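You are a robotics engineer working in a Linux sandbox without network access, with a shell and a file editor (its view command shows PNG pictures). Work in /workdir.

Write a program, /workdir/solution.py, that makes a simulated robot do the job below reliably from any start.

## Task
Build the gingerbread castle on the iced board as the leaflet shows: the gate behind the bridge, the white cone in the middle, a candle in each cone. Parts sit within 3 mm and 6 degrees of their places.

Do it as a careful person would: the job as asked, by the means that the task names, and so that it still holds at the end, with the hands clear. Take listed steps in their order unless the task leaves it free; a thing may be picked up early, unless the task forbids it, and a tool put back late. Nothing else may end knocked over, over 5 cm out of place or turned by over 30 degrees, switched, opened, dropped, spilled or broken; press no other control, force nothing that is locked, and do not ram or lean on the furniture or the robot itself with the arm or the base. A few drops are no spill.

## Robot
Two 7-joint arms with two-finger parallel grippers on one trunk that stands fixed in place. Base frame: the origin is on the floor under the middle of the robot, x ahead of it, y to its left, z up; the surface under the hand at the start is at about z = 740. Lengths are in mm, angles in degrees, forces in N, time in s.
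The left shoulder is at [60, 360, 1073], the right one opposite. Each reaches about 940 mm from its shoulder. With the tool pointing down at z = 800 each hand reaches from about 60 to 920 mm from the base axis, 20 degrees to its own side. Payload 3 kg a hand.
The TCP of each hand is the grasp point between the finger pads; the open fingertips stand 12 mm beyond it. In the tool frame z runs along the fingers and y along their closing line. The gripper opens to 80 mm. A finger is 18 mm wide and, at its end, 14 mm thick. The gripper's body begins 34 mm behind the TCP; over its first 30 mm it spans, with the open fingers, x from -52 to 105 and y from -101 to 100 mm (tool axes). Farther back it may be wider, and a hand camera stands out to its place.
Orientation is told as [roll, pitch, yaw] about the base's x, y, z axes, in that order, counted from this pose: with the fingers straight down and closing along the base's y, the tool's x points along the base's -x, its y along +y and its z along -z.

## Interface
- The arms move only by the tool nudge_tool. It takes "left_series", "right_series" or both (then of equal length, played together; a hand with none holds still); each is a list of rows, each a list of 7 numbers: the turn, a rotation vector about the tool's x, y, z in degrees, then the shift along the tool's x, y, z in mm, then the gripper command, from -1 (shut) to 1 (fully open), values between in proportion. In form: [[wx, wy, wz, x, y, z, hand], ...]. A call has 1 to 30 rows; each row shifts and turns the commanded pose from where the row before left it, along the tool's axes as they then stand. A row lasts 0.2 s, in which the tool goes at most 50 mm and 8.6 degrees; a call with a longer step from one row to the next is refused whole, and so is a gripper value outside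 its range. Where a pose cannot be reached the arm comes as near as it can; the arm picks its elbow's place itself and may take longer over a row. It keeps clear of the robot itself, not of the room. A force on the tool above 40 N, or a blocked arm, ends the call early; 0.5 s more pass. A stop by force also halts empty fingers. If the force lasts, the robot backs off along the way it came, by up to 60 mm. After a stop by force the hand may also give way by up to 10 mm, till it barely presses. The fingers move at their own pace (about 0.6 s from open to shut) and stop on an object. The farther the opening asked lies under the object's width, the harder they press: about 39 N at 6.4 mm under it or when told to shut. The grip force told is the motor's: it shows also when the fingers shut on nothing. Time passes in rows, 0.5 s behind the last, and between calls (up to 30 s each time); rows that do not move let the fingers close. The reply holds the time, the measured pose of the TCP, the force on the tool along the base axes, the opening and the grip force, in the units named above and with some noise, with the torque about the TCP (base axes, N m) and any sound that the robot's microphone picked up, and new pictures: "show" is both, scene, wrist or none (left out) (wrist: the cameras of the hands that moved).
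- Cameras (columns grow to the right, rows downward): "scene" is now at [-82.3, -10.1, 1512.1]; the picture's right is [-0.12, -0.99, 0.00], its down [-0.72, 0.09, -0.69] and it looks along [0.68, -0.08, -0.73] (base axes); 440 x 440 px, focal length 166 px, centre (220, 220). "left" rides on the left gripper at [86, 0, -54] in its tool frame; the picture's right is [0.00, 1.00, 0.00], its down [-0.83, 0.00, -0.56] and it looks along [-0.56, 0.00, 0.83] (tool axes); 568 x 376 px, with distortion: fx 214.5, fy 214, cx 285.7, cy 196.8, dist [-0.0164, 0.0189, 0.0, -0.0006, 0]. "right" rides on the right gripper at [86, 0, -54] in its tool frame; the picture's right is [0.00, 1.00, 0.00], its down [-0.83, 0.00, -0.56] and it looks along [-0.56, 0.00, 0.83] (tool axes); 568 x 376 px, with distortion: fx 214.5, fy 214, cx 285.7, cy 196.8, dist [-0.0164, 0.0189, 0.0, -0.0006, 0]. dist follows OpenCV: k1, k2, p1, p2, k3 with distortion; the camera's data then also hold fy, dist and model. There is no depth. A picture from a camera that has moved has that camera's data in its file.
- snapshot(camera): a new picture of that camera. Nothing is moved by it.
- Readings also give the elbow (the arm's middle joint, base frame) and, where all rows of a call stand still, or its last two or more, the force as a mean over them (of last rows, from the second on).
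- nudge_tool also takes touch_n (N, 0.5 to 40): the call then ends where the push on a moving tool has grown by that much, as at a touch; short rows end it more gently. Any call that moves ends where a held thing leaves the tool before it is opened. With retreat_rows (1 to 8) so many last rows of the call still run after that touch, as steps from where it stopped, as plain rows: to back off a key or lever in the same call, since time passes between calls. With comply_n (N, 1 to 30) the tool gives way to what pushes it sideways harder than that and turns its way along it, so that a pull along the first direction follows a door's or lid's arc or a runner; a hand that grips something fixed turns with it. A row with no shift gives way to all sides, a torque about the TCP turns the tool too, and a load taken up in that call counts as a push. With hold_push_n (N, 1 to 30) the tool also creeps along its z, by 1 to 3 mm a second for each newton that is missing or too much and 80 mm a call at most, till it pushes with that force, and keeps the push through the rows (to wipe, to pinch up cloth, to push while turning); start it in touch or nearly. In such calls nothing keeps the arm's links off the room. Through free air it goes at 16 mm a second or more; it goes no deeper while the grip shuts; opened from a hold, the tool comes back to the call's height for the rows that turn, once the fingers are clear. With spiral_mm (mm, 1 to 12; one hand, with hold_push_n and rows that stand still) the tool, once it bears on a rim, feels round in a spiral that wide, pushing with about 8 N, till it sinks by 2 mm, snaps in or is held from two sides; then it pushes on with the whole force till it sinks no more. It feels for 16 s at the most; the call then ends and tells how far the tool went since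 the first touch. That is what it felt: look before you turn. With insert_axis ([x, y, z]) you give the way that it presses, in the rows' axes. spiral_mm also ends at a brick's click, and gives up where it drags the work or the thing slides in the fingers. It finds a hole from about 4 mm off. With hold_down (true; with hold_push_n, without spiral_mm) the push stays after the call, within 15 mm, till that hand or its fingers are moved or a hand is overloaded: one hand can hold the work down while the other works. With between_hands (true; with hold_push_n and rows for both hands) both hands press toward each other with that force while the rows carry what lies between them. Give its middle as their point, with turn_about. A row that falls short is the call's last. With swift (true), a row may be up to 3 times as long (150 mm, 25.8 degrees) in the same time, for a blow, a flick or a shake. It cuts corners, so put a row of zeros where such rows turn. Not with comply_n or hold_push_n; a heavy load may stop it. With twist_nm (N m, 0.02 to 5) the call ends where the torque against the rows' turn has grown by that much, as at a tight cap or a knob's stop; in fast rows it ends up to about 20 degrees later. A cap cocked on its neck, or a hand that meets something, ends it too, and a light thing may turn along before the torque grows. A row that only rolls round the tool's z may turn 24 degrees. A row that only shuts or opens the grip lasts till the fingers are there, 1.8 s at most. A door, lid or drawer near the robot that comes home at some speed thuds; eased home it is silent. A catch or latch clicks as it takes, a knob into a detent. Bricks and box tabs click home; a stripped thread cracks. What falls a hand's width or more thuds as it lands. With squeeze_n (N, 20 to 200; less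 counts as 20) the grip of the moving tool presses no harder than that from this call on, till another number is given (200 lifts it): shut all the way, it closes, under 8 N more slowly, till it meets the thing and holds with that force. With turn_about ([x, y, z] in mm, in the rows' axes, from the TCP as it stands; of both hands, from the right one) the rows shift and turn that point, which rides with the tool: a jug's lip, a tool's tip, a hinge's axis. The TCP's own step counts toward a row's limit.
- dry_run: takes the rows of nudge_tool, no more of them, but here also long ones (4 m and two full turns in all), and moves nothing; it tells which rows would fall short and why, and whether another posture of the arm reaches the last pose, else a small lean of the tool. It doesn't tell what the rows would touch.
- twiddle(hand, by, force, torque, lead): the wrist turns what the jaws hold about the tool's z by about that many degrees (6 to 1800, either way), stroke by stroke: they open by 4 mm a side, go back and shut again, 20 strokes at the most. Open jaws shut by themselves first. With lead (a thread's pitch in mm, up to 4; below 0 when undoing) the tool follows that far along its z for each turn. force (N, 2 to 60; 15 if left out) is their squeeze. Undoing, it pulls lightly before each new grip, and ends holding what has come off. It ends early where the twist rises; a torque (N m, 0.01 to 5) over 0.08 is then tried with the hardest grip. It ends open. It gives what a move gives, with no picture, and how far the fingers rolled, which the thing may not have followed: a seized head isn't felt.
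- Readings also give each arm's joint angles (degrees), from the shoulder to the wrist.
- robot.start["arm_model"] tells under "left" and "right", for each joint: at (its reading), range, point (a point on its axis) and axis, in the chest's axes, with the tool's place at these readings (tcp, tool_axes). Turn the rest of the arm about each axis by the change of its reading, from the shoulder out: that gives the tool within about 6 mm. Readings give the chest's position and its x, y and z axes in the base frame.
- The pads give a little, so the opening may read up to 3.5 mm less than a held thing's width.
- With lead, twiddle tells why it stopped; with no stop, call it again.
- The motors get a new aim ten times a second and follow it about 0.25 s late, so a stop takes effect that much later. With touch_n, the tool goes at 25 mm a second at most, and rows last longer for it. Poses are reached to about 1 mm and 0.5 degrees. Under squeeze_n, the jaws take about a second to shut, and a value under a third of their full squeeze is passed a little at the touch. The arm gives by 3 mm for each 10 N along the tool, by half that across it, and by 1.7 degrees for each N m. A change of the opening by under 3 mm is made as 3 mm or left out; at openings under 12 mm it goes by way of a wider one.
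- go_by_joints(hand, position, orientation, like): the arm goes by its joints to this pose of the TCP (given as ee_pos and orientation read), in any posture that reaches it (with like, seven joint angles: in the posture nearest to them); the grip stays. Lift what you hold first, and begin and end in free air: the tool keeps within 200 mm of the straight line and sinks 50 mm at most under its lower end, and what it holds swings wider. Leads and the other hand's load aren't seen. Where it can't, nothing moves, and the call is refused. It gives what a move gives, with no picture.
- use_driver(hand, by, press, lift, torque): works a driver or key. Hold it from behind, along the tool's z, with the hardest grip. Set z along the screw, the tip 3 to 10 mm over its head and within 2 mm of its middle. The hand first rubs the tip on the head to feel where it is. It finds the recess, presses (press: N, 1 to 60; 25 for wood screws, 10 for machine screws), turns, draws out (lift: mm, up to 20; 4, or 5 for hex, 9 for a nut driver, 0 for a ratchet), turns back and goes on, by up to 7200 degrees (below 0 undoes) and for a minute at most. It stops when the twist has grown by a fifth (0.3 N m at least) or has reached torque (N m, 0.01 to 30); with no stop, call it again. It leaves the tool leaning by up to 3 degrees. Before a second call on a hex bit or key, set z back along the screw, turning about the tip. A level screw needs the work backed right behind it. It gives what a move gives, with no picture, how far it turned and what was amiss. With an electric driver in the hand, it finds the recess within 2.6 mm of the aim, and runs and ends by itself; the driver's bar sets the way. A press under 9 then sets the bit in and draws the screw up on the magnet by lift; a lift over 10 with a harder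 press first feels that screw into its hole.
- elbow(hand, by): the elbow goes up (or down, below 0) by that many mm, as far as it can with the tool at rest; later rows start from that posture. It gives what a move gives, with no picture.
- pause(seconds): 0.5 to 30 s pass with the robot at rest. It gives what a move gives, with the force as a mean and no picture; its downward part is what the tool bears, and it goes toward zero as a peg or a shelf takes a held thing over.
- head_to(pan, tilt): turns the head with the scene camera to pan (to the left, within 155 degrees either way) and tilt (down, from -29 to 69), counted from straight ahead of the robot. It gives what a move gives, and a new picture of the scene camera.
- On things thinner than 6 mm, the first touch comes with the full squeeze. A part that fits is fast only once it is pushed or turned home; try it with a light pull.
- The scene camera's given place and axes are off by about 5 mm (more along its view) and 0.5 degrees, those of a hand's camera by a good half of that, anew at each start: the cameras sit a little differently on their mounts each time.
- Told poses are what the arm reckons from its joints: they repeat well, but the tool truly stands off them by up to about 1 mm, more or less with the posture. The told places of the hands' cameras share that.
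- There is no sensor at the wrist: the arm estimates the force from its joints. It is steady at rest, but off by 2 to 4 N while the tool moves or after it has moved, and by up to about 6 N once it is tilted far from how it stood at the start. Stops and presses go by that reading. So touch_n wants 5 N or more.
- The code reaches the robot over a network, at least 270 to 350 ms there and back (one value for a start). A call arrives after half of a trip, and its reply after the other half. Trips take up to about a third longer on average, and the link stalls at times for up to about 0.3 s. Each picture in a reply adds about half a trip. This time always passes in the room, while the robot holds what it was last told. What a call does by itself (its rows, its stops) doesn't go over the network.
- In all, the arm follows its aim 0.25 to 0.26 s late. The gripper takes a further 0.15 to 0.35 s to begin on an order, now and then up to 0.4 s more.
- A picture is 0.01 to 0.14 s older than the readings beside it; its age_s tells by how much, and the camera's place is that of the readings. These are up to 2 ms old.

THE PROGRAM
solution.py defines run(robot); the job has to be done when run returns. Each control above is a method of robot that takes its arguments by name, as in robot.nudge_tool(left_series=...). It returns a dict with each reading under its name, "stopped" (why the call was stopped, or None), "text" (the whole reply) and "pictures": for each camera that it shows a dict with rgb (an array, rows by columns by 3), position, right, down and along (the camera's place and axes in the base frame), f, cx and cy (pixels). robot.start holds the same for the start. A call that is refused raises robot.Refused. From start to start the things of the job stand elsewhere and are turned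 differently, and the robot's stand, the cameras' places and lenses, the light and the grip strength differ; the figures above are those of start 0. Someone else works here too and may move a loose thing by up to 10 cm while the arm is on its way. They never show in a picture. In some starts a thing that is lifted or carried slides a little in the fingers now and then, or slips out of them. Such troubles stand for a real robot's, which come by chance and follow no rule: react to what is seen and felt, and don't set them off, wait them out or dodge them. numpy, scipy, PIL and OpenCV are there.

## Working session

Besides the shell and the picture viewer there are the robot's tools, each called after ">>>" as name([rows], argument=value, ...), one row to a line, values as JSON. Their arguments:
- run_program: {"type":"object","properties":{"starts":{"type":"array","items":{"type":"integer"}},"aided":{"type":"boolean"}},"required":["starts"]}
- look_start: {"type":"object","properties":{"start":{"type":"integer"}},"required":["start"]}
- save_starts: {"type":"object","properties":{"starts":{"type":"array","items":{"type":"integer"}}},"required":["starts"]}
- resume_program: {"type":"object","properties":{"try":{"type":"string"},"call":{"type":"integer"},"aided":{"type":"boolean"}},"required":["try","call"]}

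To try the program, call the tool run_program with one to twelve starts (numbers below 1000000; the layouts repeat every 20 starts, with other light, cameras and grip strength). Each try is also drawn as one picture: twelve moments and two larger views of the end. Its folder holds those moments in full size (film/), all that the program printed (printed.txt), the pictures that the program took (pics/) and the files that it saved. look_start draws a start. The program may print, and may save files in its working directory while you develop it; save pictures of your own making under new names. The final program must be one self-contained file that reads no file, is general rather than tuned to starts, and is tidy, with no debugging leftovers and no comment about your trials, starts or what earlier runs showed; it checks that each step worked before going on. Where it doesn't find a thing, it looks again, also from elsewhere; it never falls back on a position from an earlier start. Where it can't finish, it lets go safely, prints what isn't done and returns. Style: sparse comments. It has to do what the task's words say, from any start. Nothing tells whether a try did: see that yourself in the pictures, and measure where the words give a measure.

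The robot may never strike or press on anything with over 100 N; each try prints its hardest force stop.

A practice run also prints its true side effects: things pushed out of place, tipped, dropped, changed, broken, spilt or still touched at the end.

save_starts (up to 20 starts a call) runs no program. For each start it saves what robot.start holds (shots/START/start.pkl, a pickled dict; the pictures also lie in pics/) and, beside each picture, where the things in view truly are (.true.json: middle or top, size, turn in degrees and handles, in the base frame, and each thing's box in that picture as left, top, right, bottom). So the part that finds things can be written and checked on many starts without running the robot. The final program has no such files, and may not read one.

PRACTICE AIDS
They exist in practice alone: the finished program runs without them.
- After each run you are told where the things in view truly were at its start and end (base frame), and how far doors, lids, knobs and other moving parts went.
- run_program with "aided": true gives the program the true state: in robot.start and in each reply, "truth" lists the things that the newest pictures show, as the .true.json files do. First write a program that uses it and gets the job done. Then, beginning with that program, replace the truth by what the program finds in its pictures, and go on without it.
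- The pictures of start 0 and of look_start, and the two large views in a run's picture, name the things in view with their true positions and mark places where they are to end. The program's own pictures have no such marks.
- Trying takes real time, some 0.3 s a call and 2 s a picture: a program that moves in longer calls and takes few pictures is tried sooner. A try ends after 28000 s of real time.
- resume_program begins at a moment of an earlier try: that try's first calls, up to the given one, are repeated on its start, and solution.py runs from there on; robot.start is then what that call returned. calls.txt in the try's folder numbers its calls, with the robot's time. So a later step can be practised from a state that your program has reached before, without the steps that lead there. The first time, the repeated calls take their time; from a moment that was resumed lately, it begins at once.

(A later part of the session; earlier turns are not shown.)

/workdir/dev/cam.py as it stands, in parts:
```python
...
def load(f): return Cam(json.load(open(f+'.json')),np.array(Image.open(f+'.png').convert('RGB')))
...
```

>>> run_program(starts=[80,82,83,84,85,87,88,93,94,96,97,99], aided=true)

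```text
start 80: the program ran to its end; ended at 1171 s after 545 calls; force stops 0; side effects: none; picture: runs/015_start80/film.png
truly, at the start (base frame, mm): iced cake board middle [608.0, -86.0, 749.0], turned -85.0 degrees; big gingerbread tower middle [736.0, 219.0, 800.0], turned -93.0 degrees; grooved gingerbread tower middle [740.0, 309.0, 790.0], turned -93.0 degrees; grooved gingerbread tower middle [732.0, 129.0, 790.0], turned -93.0 degrees; grooved gingerbread tower middle [660.0, 312.0, 790.0], turned -3.0 degrees; grooved gingerbread tower middle [652.0, 133.0, 790.0], turned 87.0 degrees; gingerbread gate panel middle [685.0, -400.0, 777.0], turned -95.0 degrees; gingerbread window panel middle [743.0, -406.0, 777.0], turned -95.0 degrees; gingerbread window panel middle [628.0, -395.0, 777.0], turned -95.0 degrees; gingerbread window panel middle [570.0, -390.0, 777.0], turned -95.0 degrees; pink wafer cone middle [583.0, 316.0, 769.0], turned -93.0 degrees; pink wafer cone middle [575.0, 136.0, 769.0], turned -93.0 degrees; pink wafer cone middle [510.0, 319.0, 769.0], turned -93.0 degrees; pink wafer cone middle [506.0, 229.0, 769.0], turned -93.0 degrees; white wafer cone middle [579.0, 226.0, 769.0], turned -93.0 degrees; chocolate bridge middle [656.0, 222.0, 752.0], turned -93.0 degrees
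truly, at the end (base frame, mm): iced cake board middle [608.0, -86.0, 749.0], turned -85.0 degrees; big gingerbread tower middle [631.0, -83.0, 808.0], turned -85.0 degrees; grooved gingerbread tower middle [687.0, -17.0, 798.0], turned -175.0 degrees; grooved gingerbread tower middle [564.0, -27.0, 798.0], turned -85.0 degrees; grooved gingerbread tower middle [573.0, -150.0, 798.0], turned 5.0 degrees; grooved gingerbread tower middle [697.0, -140.0, 798.0], turned 95.0 degrees; gingerbread gate panel middle [569.0, -88.0, 791.0], turned -85.0 degrees; gingerbread window panel middle [626.0, -21.0, 791.0], turned -175.0 degrees; gingerbread window panel middle [635.0, -145.0, 791.0], turned -176.0 degrees; gingerbread window panel middle [692.0, -79.0, 791.0], turned -86.0 degrees; pink wafer cone middle [573.0, -150.0, 862.0], turned -131.0 degrees; pink wafer cone middle [697.0, -140.0, 862.0], turned -118.0 degrees; birthday candle middle [697.0, -140.0, 901.0], turned -78.0 degrees; pink wafer cone middle [563.0, -26.0, 862.0], turned -130.0 degrees; birthday candle middle [564.0, -27.0, 901.0], turned -63.0 degrees; pink wafer cone middle [687.0, -17.0, 862.0], turned -135.0 degrees
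Setback: the board is not where it was.
Setback: the board is not where it was.
Setback: the pink cone is not where it was.
The castle is built.
calls [498, 144] clock 1170.5 cpu 146

start 82: the simulator could not run this start; take another

start 83: the program ran to its end; ended at 1064 s after 501 calls; force stops 0; side effects: none; picture: runs/015_start83/film.png
truly, at the start (base frame, mm): iced cake board middle [612.0, -91.0, 749.0], turned -170.0 degrees; big gingerbread tower middle [678.0, 227.0, 800.0], turned -87.0 degrees; grooved gingerbread tower middle [674.0, 316.0, 790.0], turned -87.0 degrees; grooved gingerbread tower middle [682.0, 137.0, 790.0], turned -87.0 degrees; grooved gingerbread tower middle [594.0, 313.0, 790.0], turned 3.0 degrees; grooved gingerbread tower middle [602.0, 133.0, 790.0], turned 93.0 degrees; gingerbread gate panel middle [626.0, -425.0, 777.0], turned -98.0 degrees; gingerbread window panel middle [684.0, -433.0, 777.0], turned -98.0 degrees; gingerbread window panel middle [569.0, -417.0, 777.0], turned -98.0 degrees; gingerbread window panel middle [511.0, -409.0, 777.0], turned -98.0 degrees; pink wafer cone middle [517.0, 309.0, 769.0], turned -87.0 degrees; pink wafer cone middle [525.0, 129.0, 769.0], turned -87.0 degrees; pink wafer cone middle [444.0, 306.0, 769.0], turned -87.0 degrees; pink wafer cone middle [448.0, 216.0, 769.0], turned -87.0 degrees; white wafer cone middle [521.0, 219.0, 769.0], turned -87.0 degrees; chocolate bridge middle [598.0, 223.0, 752.0], turned -87.0 degrees
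truly, at the end (base frame, mm): iced cake board middle [612.0, -91.0, 749.0], turned -170.0 degrees; big gingerbread tower middle [616.0, -112.0, 808.0], turned -80.0 degrees; grooved gingerbread tower middle [666.0, -41.0, 798.0], turned -171.0 degrees; grooved gingerbread tower middle [544.0, -62.0, 798.0], turned -80.0 degrees; grooved gingerbread tower middle [565.0, -183.0, 798.0], turned 10.0 degrees; grooved gingerbread tower middle [687.0, -163.0, 798.0], turned 100.0 degrees; gingerbread gate panel middle [605.0, -51.0, 791.0], turned -170.0 degrees; gingerbread window panel middle [555.0, -122.0, 791.0], turned -80.0 degrees; gingerbread window panel middle [627.0, -173.0, 791.0], turned -170.0 degrees; gingerbread window panel middle [677.0, -101.0, 791.0], turned -80.0 degrees; pink wafer cone middle [565.0, -183.0, 862.0], turned -153.0 degrees; birthday candle middle [565.0, -183.0, 901.0], turned -76.0 degrees; pink wafer cone middle [687.0, -162.0, 862.0], turned -107.0 degrees; birthday candle middle [667.0, -41.0, 901.0], turned -76.0 degrees; pink wafer cone middle [545.0, -61.0, 862.0], turned -123.0 degrees; birthday candle middle [616.0, -112.0, 921.0], turned -76.0 degrees
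The castle is built.
calls [458, 131] clock 1064.0 cpu 137

start 84: the simulator could not run this start; take another

start 85: the simulator could not run this start; take another

start 87: the simulator could not run this start; take another

start 88: the program ran to its end; ended at 1156 s after 544 calls; force stops 0; side effects: none; picture: runs/015_start88/film.png
truly, at the start (base frame, mm): iced cake board middle [595.0, -15.0, 749.0], turned -96.0 degrees; big gingerbread tower middle [668.0, 282.0, 800.0], turned -90.0 degrees; grooved gingerbread tower middle [668.0, 372.0, 790.0], turned -90.0 degrees; grooved gingerbread tower middle [668.0, 192.0, 790.0], turned -90.0 degrees; grooved gingerbread tower middle [588.0, 372.0, 790.0], turned 0.0 degrees; grooved gingerbread tower middle [588.0, 192.0, 790.0], turned 90.0 degrees; gingerbread gate panel middle [613.0, -296.0, 777.0], turned -92.0 degrees; gingerbread window panel middle [671.0, -299.0, 777.0], turned -92.0 degrees; gingerbread window panel middle [555.0, -294.0, 777.0], turned -92.0 degrees; gingerbread window panel middle [497.0, -292.0, 777.0], turned -92.0 degrees; pink wafer cone middle [511.0, 373.0, 769.0], turned -90.0 degrees; birthday candle middle [434.0, -210.0, 772.0], turned -92.0 degrees; pink wafer cone middle [511.0, 193.0, 769.0], turned -90.0 degrees; birthday candle middle [432.0, -249.0, 772.0], turned -92.0 degrees; pink wafer cone middle [438.0, 373.0, 769.0], turned -90.0 degrees; birthday candle middle [431.0, -289.0, 772.0], turned -92.0 degrees
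truly, at the end (base frame, mm): iced cake board middle [595.0, -15.0, 749.0], turned -96.0 degrees; big gingerbread tower middle [617.0, -18.0, 808.0], turned -96.0 degrees; grooved gingerbread tower middle [685.0, 37.0, 798.0], turned 174.0 degrees; grooved gingerbread tower middle [562.0, 51.0, 798.0], turned -96.0 degrees; grooved gingerbread tower middle [671.0, -86.0, 798.0], turned 84.0 degrees; grooved gingerbread tower middle [548.0, -72.0, 798.0], turned -6.0 degrees; gingerbread gate panel middle [555.0, -10.0, 791.0], turned -96.0 degrees; gingerbread window panel middle [610.0, -79.0, 791.0], turned 174.0 degrees; gingerbread window panel middle [624.0, 44.0, 791.0], turned 173.0 degrees; gingerbread window panel middle [678.0, -25.0, 791.0], turned -97.0 degrees; pink wafer cone middle [562.0, 50.0, 862.0], turned -127.0 degrees; birthday candle middle [617.0, -17.0, 921.0], turned -66.0 degrees; pink wafer cone middle [685.0, 37.0, 862.0], turned -98.0 degrees; birthday candle middle [562.0, 51.0, 901.0], turned -67.0 degrees; pink wafer cone middle [548.0, -72.0, 862.0], turned -127.0 degrees; birthday candle middle [672.0, -86.0, 901.0], turned -81.0 degrees
Setback: the board is not where it was.
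Setback: the board is not where it was.
The castle is built.
calls [490, 139] clock 1156.2 cpu 141

start 93: the program ran to its end; ended at 1394 s after 680 calls; force stops 0; side effects: none; picture: runs/015_start93/film.png
truly, at the start (base frame, mm): iced cake board middle [624.0, -33.0, 749.0], turned -96.0 degrees; big gingerbread tower middle [735.0, 248.0, 800.0], turned -92.0 degrees; grooved gingerbread tower middle [738.0, 338.0, 790.0], turned -92.0 degrees; grooved gingerbread tower middle [732.0, 158.0, 790.0], turned -92.0 degrees; grooved gingerbread tower middle [659.0, 341.0, 790.0], turned -2.0 degrees; grooved gingerbread tower middle [652.0, 161.0, 790.0], turned 88.0 degrees; gingerbread gate panel middle [677.0, -361.0, 777.0], turned -91.0 degrees; gingerbread window panel middle [735.0, -361.0, 777.0], turned -91.0 degrees; gingerbread window panel middle [619.0, -360.0, 777.0], turned -91.0 degrees; gingerbread window panel middle [561.0, -360.0, 777.0], turned -91.0 degrees; pink wafer cone middle [582.0, 343.0, 769.0], turned -92.0 degrees; pink wafer cone middle [575.0, 164.0, 769.0], turned -92.0 degrees; pink wafer cone middle [509.0, 346.0, 769.0], turned -92.0 degrees; pink wafer cone middle [505.0, 256.0, 769.0], turned -92.0 degrees; white wafer cone middle [578.0, 254.0, 769.0], turned -92.0 degrees; chocolate bridge middle [655.0, 251.0, 752.0], turned -92.0 degrees
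truly, at the end (base frame, mm): iced cake board middle [624.0, -33.0, 749.0], turned -96.0 degrees; big gingerbread tower middle [645.0, -35.0, 808.0], turned -96.0 degrees; grooved gingerbread tower middle [714.0, 20.0, 798.0], turned 175.0 degrees; grooved gingerbread tower middle [590.0, 32.0, 798.0], turned -96.0 degrees; grooved gingerbread tower middle [702.0, -103.0, 798.0], turned 84.0 degrees; grooved gingerbread tower middle [578.0, -91.0, 798.0], turned -5.0 degrees; gingerbread gate panel middle [584.0, -29.0, 791.0], turned -96.0 degrees; gingerbread window panel middle [640.0, -98.0, 791.0], turned 175.0 degrees; gingerbread window panel middle [707.0, -41.0, 791.0], turned -96.0 degrees; gingerbread window panel middle [653.0, 25.0, 791.0], turned 174.0 degrees; pink wafer cone middle [577.0, -90.0, 862.0], turned -132.0 degrees; birthday candle middle [591.0, 33.0, 901.0], turned -64.0 degrees; pink wafer cone middle [714.0, 20.0, 862.0], turned -96.0 degrees; birthday candle middle [577.0, -90.0, 901.0], turned -51.0 degrees; pink wafer cone middle [591.0, 33.0, 862.0], turned -127.0 degrees; pink wafer cone middle [701.0, -103.0, 862.0], turned -149.0 degrees
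Setback: the board is not where it was.
Setback: the board is not where it was.
Setback: the candle does not go in.
Setback: the candle does not go in.
The castle is built.
calls [625, 165] clock 1393.6 cpu 144

start 94: the simulator could not run this start; take another

start 96: the program ran to its end; ended at 1195 s after 545 calls; force stops 0; side effects: none; picture: runs/015_start96/film.png
truly, at the start (base frame, mm): iced cake board middle [500.0, 10.0, 749.0], turned -85.0 degrees; big gingerbread tower middle [647.0, 354.0, 800.0], turned -90.0 degrees; grooved gingerbread tower middle [648.0, 444.0, 790.0], turned -90.0 degrees; grooved gingerbread tower middle [647.0, 264.0, 790.0], turned -90.0 degrees; grooved gingerbread tower middle [568.0, 445.0, 790.0], turned 0.0 degrees; grooved gingerbread tower middle [567.0, 265.0, 790.0], turned 90.0 degrees; gingerbread gate panel middle [578.0, -274.0, 777.0], turned -87.0 degrees; gingerbread window panel middle [636.0, -271.0, 777.0], turned -87.0 degrees; gingerbread window panel middle [520.0, -278.0, 777.0], turned -87.0 degrees; gingerbread window panel middle [462.0, -281.0, 777.0], turned -87.0 degrees; pink wafer cone middle [491.0, 445.0, 769.0], turned -90.0 degrees; pink wafer cone middle [490.0, 265.0, 769.0], turned -90.0 degrees; pink wafer cone middle [418.0, 446.0, 769.0], turned -90.0 degrees; pink wafer cone middle [417.0, 356.0, 769.0], turned -90.0 degrees; white wafer cone middle [490.0, 355.0, 769.0], turned -90.0 degrees; chocolate bridge middle [567.0, 355.0, 752.0], turned -90.0 degrees
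truly, at the end (base frame, mm): iced cake board middle [500.0, 10.0, 749.0], turned -85.0 degrees; big gingerbread tower middle [523.0, 12.0, 808.0], turned -175.0 degrees; grooved gingerbread tower middle [578.0, 79.0, 798.0], turned -176.0 degrees; grooved gingerbread tower middle [455.0, 68.0, 798.0], turned -84.0 degrees; grooved gingerbread tower middle [466.0, -55.0, 798.0], turned 5.0 degrees; grooved gingerbread tower middle [590.0, -44.0, 798.0], turned 95.0 degrees; gingerbread gate panel middle [460.0, 7.0, 791.0], turned -85.0 degrees; gingerbread window panel middle [516.0, 75.0, 791.0], turned -175.0 degrees; gingerbread window panel middle [528.0, -49.0, 791.0], turned -175.0 degrees; gingerbread window panel middle [584.0, 18.0, 791.0], turned -85.0 degrees; pink wafer cone middle [455.0, 69.0, 862.0], turned -146.0 degrees; birthday candle middle [590.0, -46.0, 901.0], turned -66.0 degrees; pink wafer cone middle [578.0, 80.0, 862.0], turned -101.0 degrees; birthday candle middle [578.0, 80.0, 901.0], turned -52.0 degrees; pink wafer cone middle [590.0, -44.0, 862.0], turned -145.0 degrees; birthday candle middle [455.0, 69.0, 901.0], turned -51.0 degrees
Setback: the board is not where it was.
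Setback: the board is not where it was.
The castle is built.
calls [489, 140] clock 1194.5 cpu 144

start 97: the program did not end by itself; ended at 820 s after 394 calls; force stops 0; side effects: none; picture: runs/015_start97/film.png
truly, at the start (base frame, mm): iced cake board middle [709.0, -93.0, 749.0], turned -83.0 degrees; big gingerbread tower middle [820.0, 212.0, 800.0], turned -88.0 degrees; grooved gingerbread tower middle [816.0, 302.0, 790.0], turned -88.0 degrees; grooved gingerbread tower middle [824.0, 122.0, 790.0], turned -88.0 degrees; grooved gingerbread tower middle [736.0, 298.0, 790.0], turned 2.0 degrees; grooved gingerbread tower middle [744.0, 118.0, 790.0], turned 92.0 degrees; gingerbread gate panel middle [768.0, -432.0, 777.0], turned -89.0 degrees; gingerbread window panel middle [826.0, -431.0, 777.0], turned -89.0 degrees; gingerbread window panel middle [710.0, -433.0, 777.0], turned -89.0 degrees; gingerbread window panel middle [652.0, -434.0, 777.0], turned -89.0 degrees; pink wafer cone middle [659.0, 295.0, 769.0], turned -88.0 degrees; birthday candle middle [585.0, -355.0, 772.0], turned -89.0 degrees; pink wafer cone middle [667.0, 115.0, 769.0], turned -88.0 degrees; birthday candle middle [586.0, -395.0, 772.0], turned -89.0 degrees; pink wafer cone middle [587.0, 292.0, 769.0], turned -88.0 degrees; birthday candle middle [586.0, -435.0, 772.0], turned -89.0 degrees
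truly, at the end (base frame, mm): iced cake board middle [709.0, -93.0, 749.0], turned -83.0 degrees; big gingerbread tower middle [731.0, -90.0, 808.0], turned -82.0 degrees; grooved gingerbread tower middle [662.0, -37.0, 798.0], turned -83.0 degrees; grooved gingerbread tower middle [785.0, -20.0, 798.0], turned -173.0 degrees; grooved gingerbread tower middle [678.0, -159.0, 798.0], turned 7.0 degrees; grooved gingerbread tower middle [801.0, -144.0, 798.0], turned 97.0 degrees; gingerbread gate panel middle [670.0, -98.0, 791.0], turned -83.0 degrees; gingerbread window panel middle [724.0, -29.0, 791.0], turned -173.0 degrees; gingerbread window panel middle [793.0, -83.0, 791.0], turned -83.0 degrees; gingerbread window panel middle [738.0, -151.0, 791.0], turned -173.0 degrees; pink wafer cone middle [677.0, -159.0, 862.0], turned -81.0 degrees; birthday candle middle [585.0, -355.0, 772.0], turned -89.0 degrees; pink wafer cone middle [801.0, -144.0, 862.0], turned -111.0 degrees; birthday candle middle [586.0, -395.0, 772.0], turned -89.0 degrees; pink wafer cone middle [661.0, -37.0, 862.0], turned -116.0 degrees; birthday candle middle [586.0, -435.0, 772.0], turned -89.0 degrees
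Setback: the pink cone is not where it was.
Setback: the left arm was stopped: stopped in row 5 (left hand): the held thing left the tool; the commanded pose is now the measured one.

start 99: the program did not end by itself; ended at 923 s after 454 calls; force stops 0; side effects: gb candle3 is still touched; picture: runs/015_start99/film.png
truly, at the start (base frame, mm): iced cake board middle [613.0, 76.0, 749.0], turned -103.0 degrees; big gingerbread tower middle [734.0, 398.0, 800.0], turned -88.0 degrees; grooved gingerbread tower middle [731.0, 488.0, 790.0], turned -88.0 degrees; grooved gingerbread tower middle [737.0, 308.0, 790.0], turned -88.0 degrees; grooved gingerbread tower middle [651.0, 485.0, 790.0], turned 2.0 degrees; grooved gingerbread tower middle [657.0, 305.0, 790.0], turned 92.0 degrees; gingerbread gate panel middle [689.0, -236.0, 777.0], turned -94.0 degrees; gingerbread window panel middle [747.0, -240.0, 777.0], turned -94.0 degrees; gingerbread window panel middle [632.0, -232.0, 777.0], turned -94.0 degrees; gingerbread window panel middle [574.0, -228.0, 777.0], turned -94.0 degrees; pink wafer cone middle [574.0, 483.0, 769.0], turned -88.0 degrees; birthday candle middle [514.0, -143.0, 772.0], turned -94.0 degrees; pink wafer cone middle [580.0, 303.0, 769.0], turned -88.0 degrees; birthday candle middle [511.0, -183.0, 772.0], turned -94.0 degrees; pink wafer cone middle [501.0, 480.0, 769.0], turned -88.0 degrees; birthday candle middle [508.0, -223.0, 772.0], turned -94.0 degrees
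truly, at the end (base frame, mm): iced cake board middle [613.0, 76.0, 749.0], turned -103.0 degrees; big gingerbread tower middle [634.0, 71.0, 808.0], turned 167.0 degrees; grooved gingerbread tower middle [709.0, 117.0, 798.0], turned 167.0 degrees; grooved gingerbread tower middle [560.0, 25.0, 798.0], turned -13.0 degrees; grooved gingerbread tower middle [588.0, 145.0, 798.0], turned -104.0 degrees; grooved gingerbread tower middle [681.0, -3.0, 798.0], turned 77.0 degrees; gingerbread gate panel middle [574.0, 85.0, 791.0], turned -103.0 degrees; gingerbread window panel middle [620.0, 11.0, 791.0], turned -13.0 degrees; gingerbread window panel middle [648.0, 130.0, 791.0], turned -13.0 degrees; gingerbread window panel middle [694.0, 58.0, 791.0], turned -103.0 degrees; pink wafer cone middle [588.0, 145.0, 862.0], turned -131.0 degrees; pink wafer cone middle [708.0, 117.0, 862.0], turned -101.0 degrees; birthday candle middle [708.0, 118.0, 901.0], turned -63.0 degrees; pink wafer cone middle [560.0, 25.0, 862.0], turned 139.0 degrees; birthday candle middle [560.0, 25.0, 901.0], turned -62.0 degrees; pink wafer cone middle [681.0, -2.0, 862.0], turned -101.0 degrees
```

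```bash
cd /workdir; free -m; df -h /workdir /tmp | cat; ls runs | grep 015; for s in 97 99; do ls runs/015_start$s; tail -4 runs/015_start$s/log.txt | cut -c1-220; tail -3 runs/015_start$s/calls.txt | cut -c1-200; tail -5 runs/015_start$s/printed.txt; done; grep -n -B8 -A3 "TROUBLE the board" runs/015_start88/log.txt | cut -c1-200 | head -40
```

```text
               total        used        free      shared  buff/cache   available
Mem:            3984         376        2910          13         932        3608
Swap:              0           0           0
Filesystem      Size  Used Avail Use% Mounted on
/dev/vda        252G  6.2G   75G   8% /
/dev/vda        252G  6.2G   75G   8% /
015_start80
015_start82
015_start83
015_start84
015_start85
015_start87
015_start88
015_start93
015_start94
015_start96
015_start97
015_start99
calls.txt
film
film.png
log.txt
pics
printed.txt
s
solution.py
v
PLAN 14 white cone left direct cost 6.9 grasp 2 [-10. -60.] [-10.  -37.6] short 0.0 0.4s
  look 104 left [663.6 205.  825.5] [ -0.1  -9.9 -59.9] open 52.3 t=816 elb [ 288.  301. 1299.]
      fit white cone [-0. -0. -0.  0. -0.  0.] q0.04 n128 sd [0.5 0.5 0.5 0.  0.  0. ] T(d[6.7 1.8 0.4] yaw-88 tilt0)
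      fit white cone [ 1.9  6.6  0.3 -0.   0.  -0. ] q0.72 n129 sd [0.4 0.1 0.4 0.  0.  0. ] T(d[0.1 0.2 0.1] yaw-88 tilt0)
392 814.6 s nudge_tool
393 815.7 s nudge_tool
394 819.5 s nudge_tool
Setback: the pink cone is not where it was.
Setback: the left arm was stopped: stopped in row 5 (left hand): the held thing left the tool; the commanded pose is now the measured one.
calls.txt
film
film.png
log.txt
pics
printed.txt
s
solution.py
v
    feel False err [ 0.4 -0.2  0.2] [ 0.1  0.  -0.1] F [-1.7, -0.3, -0.4]
  look 120 right [ 505.8 -264.   777.3] [-0.   0.1 60.1] open 24.1 t=917 elb [ 248. -315. 1336.]
      fit candle [-0.1 -0.2 -0.   0.  -0.   0. ] q0.56 n80 sd [0.5 0.1 0.5 0.  0.  0. ] T(d[ 54.3 288.9 128.9] yaw-62 tilt0)
      fit candle [-1.1 -0.2  0.1 -0.  -0.   0. ] q0.56 n80 sd [1.5 0.1 0.5 0.  0.  0. ] T(d[ 54.8 289.8 128.9] yaw-62 tilt0)
452 917.4 s nudge_tool
453 920.9 s nudge_tool
454 922.5 s nudge_tool
223-      fit board [-0.6 -1.5 -0.1 -0.  -0.   0.2] q0.50 n871 sd [0.1 0.1 0.2 0.1 0.1 0.1] T(d[ 0.5 -0.2  0.1] yaw-96 tilt0)
224-    feel False err [-0.  -0.4 -0. ] [ 0.3 -0.  -0.3] F [0.6, -0.4, 1.4]
225-  look 70 left [516.6  -6.5 792.9] [  -0.1   21.5 -186.3] open 29.0 t=566 elb [ 228.  193. 1298.]
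226-    SLID bridge [-0.   1.   1.3  1.2 -0.   0. ]
227-      fit bridge [-0.   0.   0.   0.  -0.1  0. ] q0.70 n15 sd [0.4 0.3 0.3 0.4 0.6 0.5] 
228-      fit board [-0.3  0.5 -0.  -0.   0.   0.1] q0.31 n393 sd [0.1 0.1 0.1 0.1 0.1 0.1] T(d[-0.  -0.4  0. ] yaw-96 tilt0)
229-      fit board [-0.4  0.6 -0.  -0.   0.   0.2] q0.31 n393 sd [0.1 0.1 0.1 0.1 0.1 0.1] T(d[-0.  -0.4 -0. ] yaw-96 tilt0)
230-      fit board [-0.2  0.6 -0.  -0.   0.  -0.3] q0.32 n393 sd [0.1 0.1 0.1 0.1 0.1 0.1] T(d[-0.  -0.4 -0. ] yaw-96 tilt0)
231:TROUBLE the board is not where it was call 265
232-  look 71 left [516.9  -6.  923.1] [   0.4   22.5 -186.6] open 29.0 t=574 elb [ 179.  264. 1362.]
233-    SLID bridge [ 0.  -1.1 -1.1 -1.1 -0.   0. ]
234-      fit bridge [-0. -0. -0. -0. -0.  0.] q0.66 n62 sd [0.2 0.2 0.3 0.4 0.6 0.4] 
235-      fit board [-0.1  0.  -0.2 -0.  -0.   0.1] q0.53 n917 sd [0.1 0.1 0.2 0.1 0.1 0.1] T(d[ 0.5 -0.3  0.2] yaw-96 tilt0)
236-    feel False err [ 0.1 -0.2  0.4] [ 0.3 -0.1 -0.3] F [0.6, -0.7, 1.5]
237-  look 72 left [516.6  -6.1 793.2] [  -0.1   21.5 -186.2] open 29.0 t=580 elb [ 231.  197. 1298.]
238-    SLID bridge [-0.   1.   1.1  1.2 -0.   0. ]
239-      fit bridge [-0.   0.   0.   0.  -0.1  0. ] q0.72 n16 sd [0.4 0.3 0.3 0.4 0.6 0.5] 
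240-      fit board [-0.2  0.2  0.2 -0.   0.   0.1] q0.30 n400 sd [0.1 0.1 0.1 0.1 0.1 0.1] T(d[ 0.3 -0.4 -0.2] yaw-96 tilt0)
241-      fit board [-0.2  0.2  0.2 -0.   0.   0.1] q0.31 n400 sd [0.1 0.1 0.1 0.1 0.1 0.1] T(d[ 0.3 -0.4 -0.2] yaw-96 tilt0)
242-      fit board [-0.   0.2  0.2 -0.   0.  -0.3] q0.31 n400 sd [0.1 0.1 0.1 0.1 0.1 0.1] T(d[ 0.3 -0.4 -0.2] yaw-96 tilt0)
243:TROUBLE the board is not where it was call 272
244-  look 73 left [674.5 366.  923.9] [  0.2  22.8 -45.3] open 29.0 t=593 elb [ 289.  318. 1303.]
245-      fit bridge [ 0.  -0.2 -0.2  0.  -0.   0. ] q0.58 n60 sd [0.3 0.3 0.3 0.4 0.6 0.5] 
246-    feel False err [ 0.  -0.2  0.6] [-0.  -0.1 -0.3] F [1.9, 0.8, -0.4]
```

```bash
cd /workdir && for s in 82 84 85 87 94; do echo == $s; ls runs/015_start$s | tr '\n' ' '; tail -2 runs/015_start$s/log.txt | cut -c1-200; tail -1 runs/015_start$s/calls.txt; stat -c '%y' runs/015_start$s/log.txt; done; for s in 97 99 80 93; do stat -c '%y %n' runs/015_start$s/log.txt; done; dmesg 2>/dev/null | tail -5; grep -h "PLAN.*bridge" runs/015*/log.txt | cut -c1-150
```

```text
== 82
log.txt pics printed.txt s solution.py v       fit candle [-0. -0. -0.  0. -0.  0.] q0.55 n80 sd [0.5 0.1 0.4 0.  0.  0. ] T(d[-0.3 79.8 -0.1] yaw-90 tilt0)
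      fit candle [-0.7 -0.   0.   0.  -0.  -0. ] q0.56 n80 sd [1.6 0.1 0.5 0.  0.  0. ] T(d[ 0.1 80.2 -0.1] yaw-90 tilt0)
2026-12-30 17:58:06.556237168 +0000
== 84
log.txt pics printed.txt s solution.py v     near err [ 0.9 -0.3  0.4] [-0.1  0.   0.2]
    feel False err [0.1 0.5 1. ] [ 0.4  0.  -0.3] F [-0.3, -2.1, 4.4]
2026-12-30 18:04:53.712254342 +0000
== 85
log.txt pics printed.txt s solution.py v   look 134 right [570.6 -72.  932.1] [ 0.1  0.2 81.1] open 5.9 t=1072 elb [ 212. -285. 1352.]
      fit candle [ 0.2  0.   0.1  0.  -0.   0. ] q0.84 n42 sd [0.4 0.1 0.4 0.2 0.6 0.5] T(d[123.4  11.7 -26.8] yaw-67 tilt0)
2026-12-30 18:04:54.196254362 +0000
== 87
log.txt pics printed.txt s solution.py v       fit candle [ 0.   0.1  0.  -0.   0.   0. ] q0.56 n82 sd [0.5 0.1 0.5 0.  0.  0. ] T(d[ 0.5  0.2 -0. ] yaw-91 tilt0)
      fit candle [ 0.6  0.1  0.  -0.   0.  -0. ] q0.56 n82 sd [1.2 0.1 0.6 0.  0.  0. ] T(d[ 0.1 -0.3 -0. ] yaw-91 tilt0)
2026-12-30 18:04:54.252254364 +0000
== 94
log.txt pics printed.txt s solution.py v       fit candle [-0.  -0.1 -0.   0.  -0.  -0. ] q0.54 n80 sd [0.5 0.1 0.5 0.  0.  0. ] T(d[-0.4 -0.3 -0.1] yaw-91 tilt0)
      fit candle [-0.8 -0.1 -0.   0.  -0.   0. ] q0.54 n80 sd [1.7 0.1 0.5 0.  0.  0. ] T(d[ 0.2  0.2 -0. ] yaw-91 tilt0)
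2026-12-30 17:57:58.404236825 +0000
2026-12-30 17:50:39.792218325 +0000 runs/015_start97/log.txt
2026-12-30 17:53:56.744226632 +0000 runs/015_start99/log.txt
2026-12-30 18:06:40.872258861 +0000 runs/015_start80/log.txt
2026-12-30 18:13:19.024275655 +0000 runs/015_start93/log.txt
PLAN 9 bridge left direct cost 18.6 grasp 19 [20.  -2.7] [  20.  -175.4] short 3.6 0.8s
PLAN 9 bridge left direct cost 16.8 grasp 20 [-20. -45.] [-20.    4.7] short 3.6 0.6s
PLAN 9 bridge left direct cost 19.2 grasp 19 [20.  -2.6] [  20.  -184.2] short 3.6 0.8s
PLAN 9 bridge left direct cost 16.4 grasp 20 [-20. -45.] [-20.   -4.1] short 3.6 0.7s
PLAN 9 bridge left direct cost 18.6 grasp 20 [ -20.  -177.5] [-20.1 -80.4] short 3.6 0.7s
PLAN 9 bridge left direct cost 18.6 grasp 19 [20.  -3.3] [  20.  -172.8] short 3.6 0.7s
PLAN 9 bridge left direct cost 16.9 grasp 20 [-20. -45.] [-20.    7.3] short 3.6 0.6s
PLAN 9 bridge left direct cost 18.7 grasp 19 [20.   6.8] [  20.  -173.9] short 3.6 1.1s
PLAN 9 bridge left direct cost 17.0 grasp 20 [-20. -45.] [-20.   6.] short 3.6 0.7s
PLAN 9 bridge left direct cost 18.9 grasp 19 [20.  -0.6] [  20.  -182.5] short 3.6 1.2s
PLAN 9 bridge left direct cost 16.7 grasp 20 [-20. -45.] [-20.   -2.5] short 3.6 0.6s
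PLAN 9 bridge left direct cost 19.2 grasp 19 [20.  -0.2] [  20.  -186.6] short 3.6 0.7s
PLAN 9 bridge left direct cost 16.4 grasp 20 [-20. -45.] [-20.   -6.4] short 3.6 0.6s
PLAN 9 bridge left direct cost 19.2 grasp 19 [20. -2.] [  20.  -185.7] short 3.6 0.7s
PLAN 9 bridge left direct cost 16.5 grasp 20 [-20. -45.] [-20.   -5.7] short 3.6 0.5s
PLAN 9 bridge left direct cost 19.6 grasp 19 [20.  -2.5] [  20.  -173.2] short 3.6 0.6s
PLAN 9 bridge right direct cost 18.5 grasp 23 [-20.  90.] [-20.    6.9] short 2.6 0.8s
PLAN 9 bridge left direct cost 18.0 grasp 19 [20.  -0.3] [  19.9 -174.7] short 3.6 0.7s
PLAN 9 bridge left direct cost 16.9 grasp 20 [-20. -45.] [-19.9   5.3] short 3.6 0.7s
PLAN 9 bridge left direct cost 20.4 grasp 20 [-20.    2.5] [-20.    7.4] short 3.6 0.6s
PLAN 9 bridge left direct cost 19.3 grasp 20 [-20.    2.1] [-20. -13.] short 3.6 0.9stail: cannot open 'runs/015_start82/calls.txt' for reading: No such file or directory
tail: cannot open 'runs/015_start84/calls.txt' for reading: No such file or directory
tail: cannot open 'runs/015_start85/calls.txt' for reading: No such file or directory
tail: cannot open 'runs/015_start87/calls.txt' for reading: No such file or directory
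tail: cannot open 'runs/015_start94/calls.txt' for reading: No such file or directory
```

```bash
cd /workdir && n=$(grep -n "SLID candle" runs/015_start93/log.txt | head -1 | cut -d: -f1); sed -n "$((n-9)),$((n+42))p" runs/015_start93/log.txt | grep -v "fit board" | cut -c1-175; echo; grep -B9 -A1 "TROUBLE the left arm" runs/015_start97/log.txt | cut -c1-190; grep -A8 "TROUBLE the left arm" runs/015_start97/log.txt | grep "search\|ADOPT"; for s in 80 84 85 87 97; do grep -B2 "TROUBLE the [pw].* is not where" runs/015_start$s/log.txt | head -1 | cut -c1-170;  done
```

```text
PLAN 17 candle right direct cost 0.0 grasp 0 [ 0. 45.] [-0.  69.1] short 0.0 0.4s
  look 122 right [ 494.4 -399.4  831.8] [-0.1  0.1 45. ] open 24.0 t=988 elb [ 196. -376. 1370.]
      fit candle [ 0.   0.7  0.  -0.   0.   0. ] q0.58 n82 sd [0.5 0.1 0.5 0.  0.  0. ] T(d[ 1.3 79.8 -0. ] yaw-91 tilt0)
      fit candle [ 0.2  0.8  0.  -0.   0.   0. ] q0.58 n82 sd [1.2 0.1 0.6 0.  0.  0. ] T(d[ 1.3 79.6 -0. ] yaw-91 tilt0)
    feel False err [ 0.9 -0.1  0.3] [ 0.1  0.1 -0. ] F [0.0, -0.5, 0.3]
  look 123 right [ 495.6 -399.   777.4] [-0.1  0.1 45. ] open 24.0 t=992 elb [ 245. -383. 1341.]
      fit candle [-0.  -0.1  0.  -0.  -0.   0. ] q0.55 n80 sd [0.5 0.1 0.4 0.  0.  0. ] T(d[ 1.3 79.9 -0. ] yaw-91 tilt0)
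      fit candle [-0.9 -0.1  0.  -0.  -0.   0. ] q0.55 n80 sd [1.8 0.1 0.6 0.  0.  0. ] T(d[ 1.9 80.5 -0.1] yaw-91 tilt0)
  look 124 right [ 701.6 -103.2  997.3] [-0.1  0.3 69.1] open 5.4 t=1003 elb [ 281. -304. 1307.]
    SLID candle [ -2.2  -0.  -16.4  -0.    2.2   0. ]
      fit candle [-0. -0. -0. -0. -0.  0.] q0.85 n48 sd [0.4 0.1 0.4 0.3 0.6 0.5] T(d[-110.   137.8  -74.5] yaw-64 tilt0)
    feel False err [-0.5  0.2  0.2] [-0.1 -0.   0.2] F [0.5, -0.5, -0.8]
  look 125 right [ 701.  -102.9  949.5] [ 0.2 -2.1 68.7] open 5.4 t=1008 elb [ 290. -306. 1298.]
      fit candle [-0.   0.1 -0.  -0.  -0.   0. ] q0.86 n48 sd [0.4 0.1 0.4 0.3 0.6 0.5] T(d[ 12.4 123.6 -26.6] yaw-66 tilt0)
    feel False err [ 1.  -0.6 -0.2] [ 0.2  0.3 -0.1] F [-0.2, 0.8, -1.0]
    near err [0.1 0.8 0.4] [ 0.  -0.3 -0.1]
    stop right stopped in row 4 (right hand): touch [] [0.6, -0.2, -0.5] t=1013 [ 701.3 -102.8  939.6] open 5.4
    feel True err [ 0.4  0.  18.2] [ 0.2 -0.  -0.1] F [0.6, -0.2, -0.5]
    stop right stopped in row 5 (right hand): touch [] [0.3, -0.1, -0.3] t=1015 [ 701.2 -102.9  939.6] open 5.4
    feel True err [ 0.3 -0.1 18.2] [ 0.1 -0.1  0.4] F [0.3, -0.1, -0.3]
  look 126 right [ 699.8 -103.3  948.3] [ 0.4 -2.  68.6] open 5.4 t=1017 elb [ 290. -307. 1299.]
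      fit candle [0.  0.1 0.  0.  0.  0. ] q0.71 n48 sd [0.5 0.2 0.4 0.3 0.6 0.5] T(d[ 13.7 124.  -25.5] yaw-66 tilt0)
    feel False err [ 0.2  0.5 -0. ] [ 0.1 -0.1 -0.1] F [0.6, -0.3, -0.8]
    near err [ 0.3 -0.7  0.5] [ 0.2  0.3 -0.1]
    stop right stopped in row 10 (right hand): touch [] [0.2, -0.9, 0.7] t=1023 [ 700.8 -103.   925.8] open 5.4
    feel True err [-0.1  0.   4.7] [-0.4  0.1  0. ] F [0.2, -0.9, 0.7]
    stop right stopped in row 3 (right hand): touch [] [0.3, -0.8, 1.9] t=1025 [ 701.7 -102.8  926. ] open 5.4
    feel True err [0.8 0.2 4.9] [ 0.  -0.  -0.1] F [0.3, -0.8, 1.9]
  look 127 right [ 700.8 -102.7  948.4] [-0.1 -2.2 69.1] open 5.4 t=1028 elb [ 290. -306. 1299.]
      fit candle [0.1 0.2 0.  0.  0.  0. ] q0.74 n48 sd [0.4 0.2 0.4 0.3 0.6 0.5] T(d[ 12.6 123.3 -25.6] yaw-66 tilt0)
    feel False err [-0.4 -0.3 -0.2] [ 0.1 -0.1 -0. ] F [1.0, -0.7, -1.0]
    near err [0.9 0.4 0.5] [ 0.1 -0.1 -0. ]
    stop right stopped in row 10 (right hand): touch [] [-0.7, -0.1, 0.3] t=1034 [ 700.2 -103.2  925.7] open 5.4
    feel True err [-0.1 -0.8  4.2] [-0.4  0.1 -0. ] F [-0.7, -0.1, 0.3]
    feel False err [0.  1.  4.3] [ 0.3 -0.1  0.1] F [0.0, -2.4, 5.6]
  look 128 right [ 699.5 -101.8  944.4] [-0.1 -2.2 69.1] open 5.4 t=1038 elb [ 290. -306. 1298.]
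      fit candle [ 0.1  0.2  0.  -0.  -0.   0. ] q0.81 n48 sd [0.4 0.1 0.4 0.3 0.6 0.5] T(d[ 13.9 122.4 -21.6] yaw-66 tilt0)
    feel False err [-0.4  0.   0.2] [ 0.1 -0.1 -0. ] F [1.6, -0.3, -0.4]
    near err [ 0.7  0.  -0.2] [-0.1  0.4 -0. ]
    stop right stopped in row 10 (right hand): touch [] [0.6, -0.3, -0.6] t=1043 [ 702.5 -103.3  926. ] open 5.4
    feel True err [ 0.2 -0.1  4.7] [ 0.1 -0.2 -0. ] F [0.6, -0.3, -0.6]
    stop right stopped in row 3 (right hand): touch [] [0.3, -1.3, 0.5] t=1045 [ 701.7 -103.3  925.6] open 5.4
    feel True err [-0.6 -0.1  4.3] [-0.4 -0.1 -0. ] F [0.3, -1.3, 0.5]
  look 129 right [ 701.6 -103.1  948.9] [ 0.3 -2.2 69.1] open 5.4 t=1048 elb [ 291. -307. 1298.]
      fit candle [0.  0.1 0.  0.  0.  0. ] q0.84 n48 sd [0.4 0.1 0.4 0.3 0.6 0.5] T(d[ 11.9 123.7 -26.1] yaw-66 tilt0)
    feel False err [ 0.1 -0.  -0. ] [0.2 0.1 0. ] F [-0.6, -2.3, -0.1]

PLAN 10 pink cone left direct cost 0.0 grasp 0 [ -0. -45.] [  0.  -82.7] short 0.0 0.1s
  look 94 left [586.1 292.2 825.9] [  0.1   0.1 -44.8] open 51.5 t=743 elb [ 250.  322. 1336.]
      fit pink cone [ 0.4  0.2  0.4 -0.   0.   0. ] q0.57 n131 sd [0.3 0.2 0.4 0.  0.  0. ] T(d[ 0.6 -0.1  0. ] yaw-88 tilt0)
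      fit pink cone [ 1.   0.2  0.1  0.  -0.   0. ] q0.58 n131 sd [0.5 0.2 0.5 0.  0.  0. ] T(d[0.2 0.2 0.3] yaw-88 tilt0)
    feel False err [ 0.  -0.2 -0.6] [ 0.3 -0.2  0.3] F [0.2, 0.7, -0.1]
  look 95 left [586.3 291.9 761.9] [ -0.3  -0.2 -45.3] open 51.5 t=748 elb [ 290.  317. 1301.]
      fit pink cone [ 0.1 -0.2  0.3  0.   0.   0. ] q0.62 n104 sd [0.3 0.1 0.3 0.  0.  0. ] T(d[ 0.7  0.1 -0.3] yaw-88 tilt0)
      fit pink cone [ 0.1 -0.2  0.4  0.   0.   0. ] q0.64 n104 sd [0.4 0.1 0.3 0.  0.  0. ] T(d[ 0.7  0.1 -0.4] yaw-88 tilt0)
    stop left stopped in row 5 (left hand): the held thing left the tool [] [0.7, 1.4, -1.8] t=754 [586.2 291.7 922.4] open 6.6
TROUBLE the left arm was stopped: stopped in row 5 (left hand): the held thing left the tool; the commanded pose is now the measured one call 361
  look 96 left [482.3 290.4 952.1] [ 0.1 -5.3 -7.4] open 80.0 t=758 elb [  78.  362. 1399.]
  search 0.4s [('pink cone', 580, 281, 744, 0, 0)] unsure []
      fit pink cone [ 0. -0.  0.  0.  0.  0.] q0.02 n132 sd [0.5 0.5 0.5 0.  0.  0. ] T(d[9.6 4.4 0.4] yaw-93 tilt0)
      fit pink cone [ 0. -0.  0.  0.  0.  0.] q0.03 n131 sd [0.5 0.5 0.5 0.  0.  0. ] T(d[9.1 3.4 0.4] yaw-94 tilt0)
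      fit panel [0. 0. 0. 0. 0. 0.] q0.00 n203 sd [0.5 0.5 0.5 0.  0.  0.7] T(d[-57.7  -1.2   0.1] yaw-88 tilt0)
      fit pink cone [ 0. -0.  0.  0.  0. -0.] q0.02 n132 sd [0.5 0.5 0.5 0.  0.  0. ] T(d[9.6 5.3 0.4] yaw-91 tilt0)
      fit pink cone [0. 0. 0. 0. 0. 0.] q0.00 n130 sd [0.5 0.5 0.5 0.  0.  0. ] T(d[-3.  90.   0.4] yaw-88 tilt0)
```

```bash
cd /workdir && cat > dev/moved.py <<'E'
# at which look did a loose thing first show displaced?
exec(open('/workdir/dev/data.py').read())
for run in sys.argv[1:]:
    seen=[];prev=None
    for f in sorted(glob.glob(f'/workdir/runs/{run}*/v/*.pkl')):
        d=pickle.load(open(f,'rb'));n=int(f[-7:-4])
        for t in d['truth'] or []:
            c=np.array(t['centre'])
            if c[2]>803 or 'board' in t['name']: continue
            near=[s for s in seen if s[0]==t['name'] and np.linalg.norm(s[1]-c)<30]
            if not near: seen.append([t['name'],c,n,d['tool']]);continue
            s=min(near,key=lambda s:np.linalg.norm(s[1]-c))
            if np.linalg.norm(s[1]-c)>2.5 and np.linalg.norm(c-d['tool'][:3,3])>45 and abs(s[1][2]-c[2])<3: print(run,t['name'],s[1],'->',c,'between looks',s[2],n)
            s[1],s[2]=c,n
E
python3 dev/moved.py 015_start80 015_start84 015_start87 015_start88 015_start93 015_start96 015_start83 015_start99 015_start85 015_start82 015_start94 015_start97; sed -n '/PLAN 9/,/PLAN 1[0-3]/p' runs/015_start80/log.txt | grep "look\|PLAN\|TROUB\|stop" | cut -c1-140 | head -32
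```

```text
015_start80 pink wafer cone [583. 316. 769.] -> [592. 320. 769.] between looks 91 92
015_start80 pink wafer cone [510. 319. 769.] -> [520. 324. 769.] between looks 91 92
015_start80 white wafer cone [579. 226. 769.] -> [587. 230. 769.] between looks 91 92
015_start84 pink wafer cone [580. 342. 769.] -> [589. 345. 769.] between looks 90 91
015_start84 pink wafer cone [507. 346. 769.] -> [516. 350. 769.] between looks 90 91
015_start84 white wafer cone [575. 252. 769.] -> [583. 255. 769.] between looks 90 91
015_start87 pink wafer cone [507. 326. 769.] -> [516. 330. 769.] between looks 91 92
015_start87 pink wafer cone [434. 327. 769.] -> [443. 332. 769.] between looks 91 92
015_start87 white wafer cone [507. 236. 769.] -> [514. 240. 769.] between looks 91 92
015_start88 pink wafer cone [511. 373. 769.] -> [519. 376. 769.] between looks 90 91
015_start88 pink wafer cone [438. 373. 769.] -> [446. 377. 769.] between looks 90 91
015_start88 white wafer cone [511. 283. 769.] -> [518. 286. 769.] between looks 90 91
015_start97 pink wafer cone [587. 292. 769.] -> [581. 282. 769.] between looks 95 96
015_start97 white wafer cone [663. 205. 769.] -> [670. 207. 769.] between looks 100 101
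PLAN 9 bridge left direct cost 18.6 grasp 19 [20.  -2.7] [  20.  -175.4] short 3.6 0.8s
  look 68 left [666.6 222.7 822.3] [ 0.2 20.  -2.7] open 46.9 t=539 elb [ 323.  280. 1249.]
  look 69 left [666.1 221.9 760.9] [ 0.2 20.  -2.7] open 46.9 t=544 elb [ 341.  275. 1217.]
  look 70 left [530.4 -91.6 916.5] [  -0.1   20.1 -175.3] open 29.2 t=558 elb [ 202.  213. 1328.]
  look 71 left [531.2 -90.6 787.4] [   0.    23.5 -175.1] open 29.2 t=564 elb [ 234.  160. 1264.]
TROUBLE the board is not where it was call 258
  look 72 left [530.4 -91.7 918.9] [   0.    23.5 -175.1] open 29.2 t=571 elb [ 197.  211. 1329.]
  look 73 left [529.7 -91.8 787.4] [   0.    23.5 -175. ] open 29.2 t=577 elb [ 231.  158. 1264.]
TROUBLE the board is not where it was call 265
  look 74 left [709.8 303.5 917.3] [ -0.2  23.6 -45.2] open 29.2 t=589 elb [ 317.  294. 1264.]
  look 75 left [709.2 304.4 774.2] [ -0.2  23.7 -45.2] open 29.2 t=595 elb [ 353.  289. 1198.]
  look 76 left [709.2 303.8 791.6] [ -0.1  23.6 -45.2] open 37.1 t=604 elb [ 348.  290. 1209.]
PLAN 9 bridge left direct cost 16.8 grasp 20 [-20. -45.] [-20.    4.7] short 3.6 0.6s
  look 77 left [702.5 310.6 821.3] [ -0.  -20.  -44.5] open 48.3 t=612 elb [ 304.  345. 1289.]
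  look 78 left [701.8 311.5 762.1] [  0.1 -20.  -45. ] open 48.3 t=617 elb [ 332.  353. 1254.]
  look 79 left [537.6 -90.8 920.4] [  0.1 -20.    4.2] open 29.2 t=630 elb [ 181.  192. 1325.]
  look 80 left [538.9 -91.7 788.7] [ -0.4 -19.9   4.9] open 29.2 t=635 elb [ 215.  140. 1259.]
  look 81 left [539.8 -91.8 800.3] [ -0.4 -19.9   5.2] open 37.4 t=645 elb [ 212.  144. 1265.]
  look 82 right [ 572.7 -113.2  978.8] [ 0.1 -0.1 25.7] open 79.9 t=657 elb [ 186. -313. 1370.]
  look 83 right [ 631.2 -118.1  987.1] [ 0.  10.1 91. ] open 79.9 t=661 elb [ 237. -306. 1342.]
  look 84 right [604.7 -61.5 986.6] [ -0.3  10.1 -39.2] open 79.9 t=667 elb [ 229. -287. 1343.]
PLAN 12 pink cone right direct cost 0.0 grasp 0 [ 0. 90.] [ 0.  64.7] short 0.0 0.8s
```

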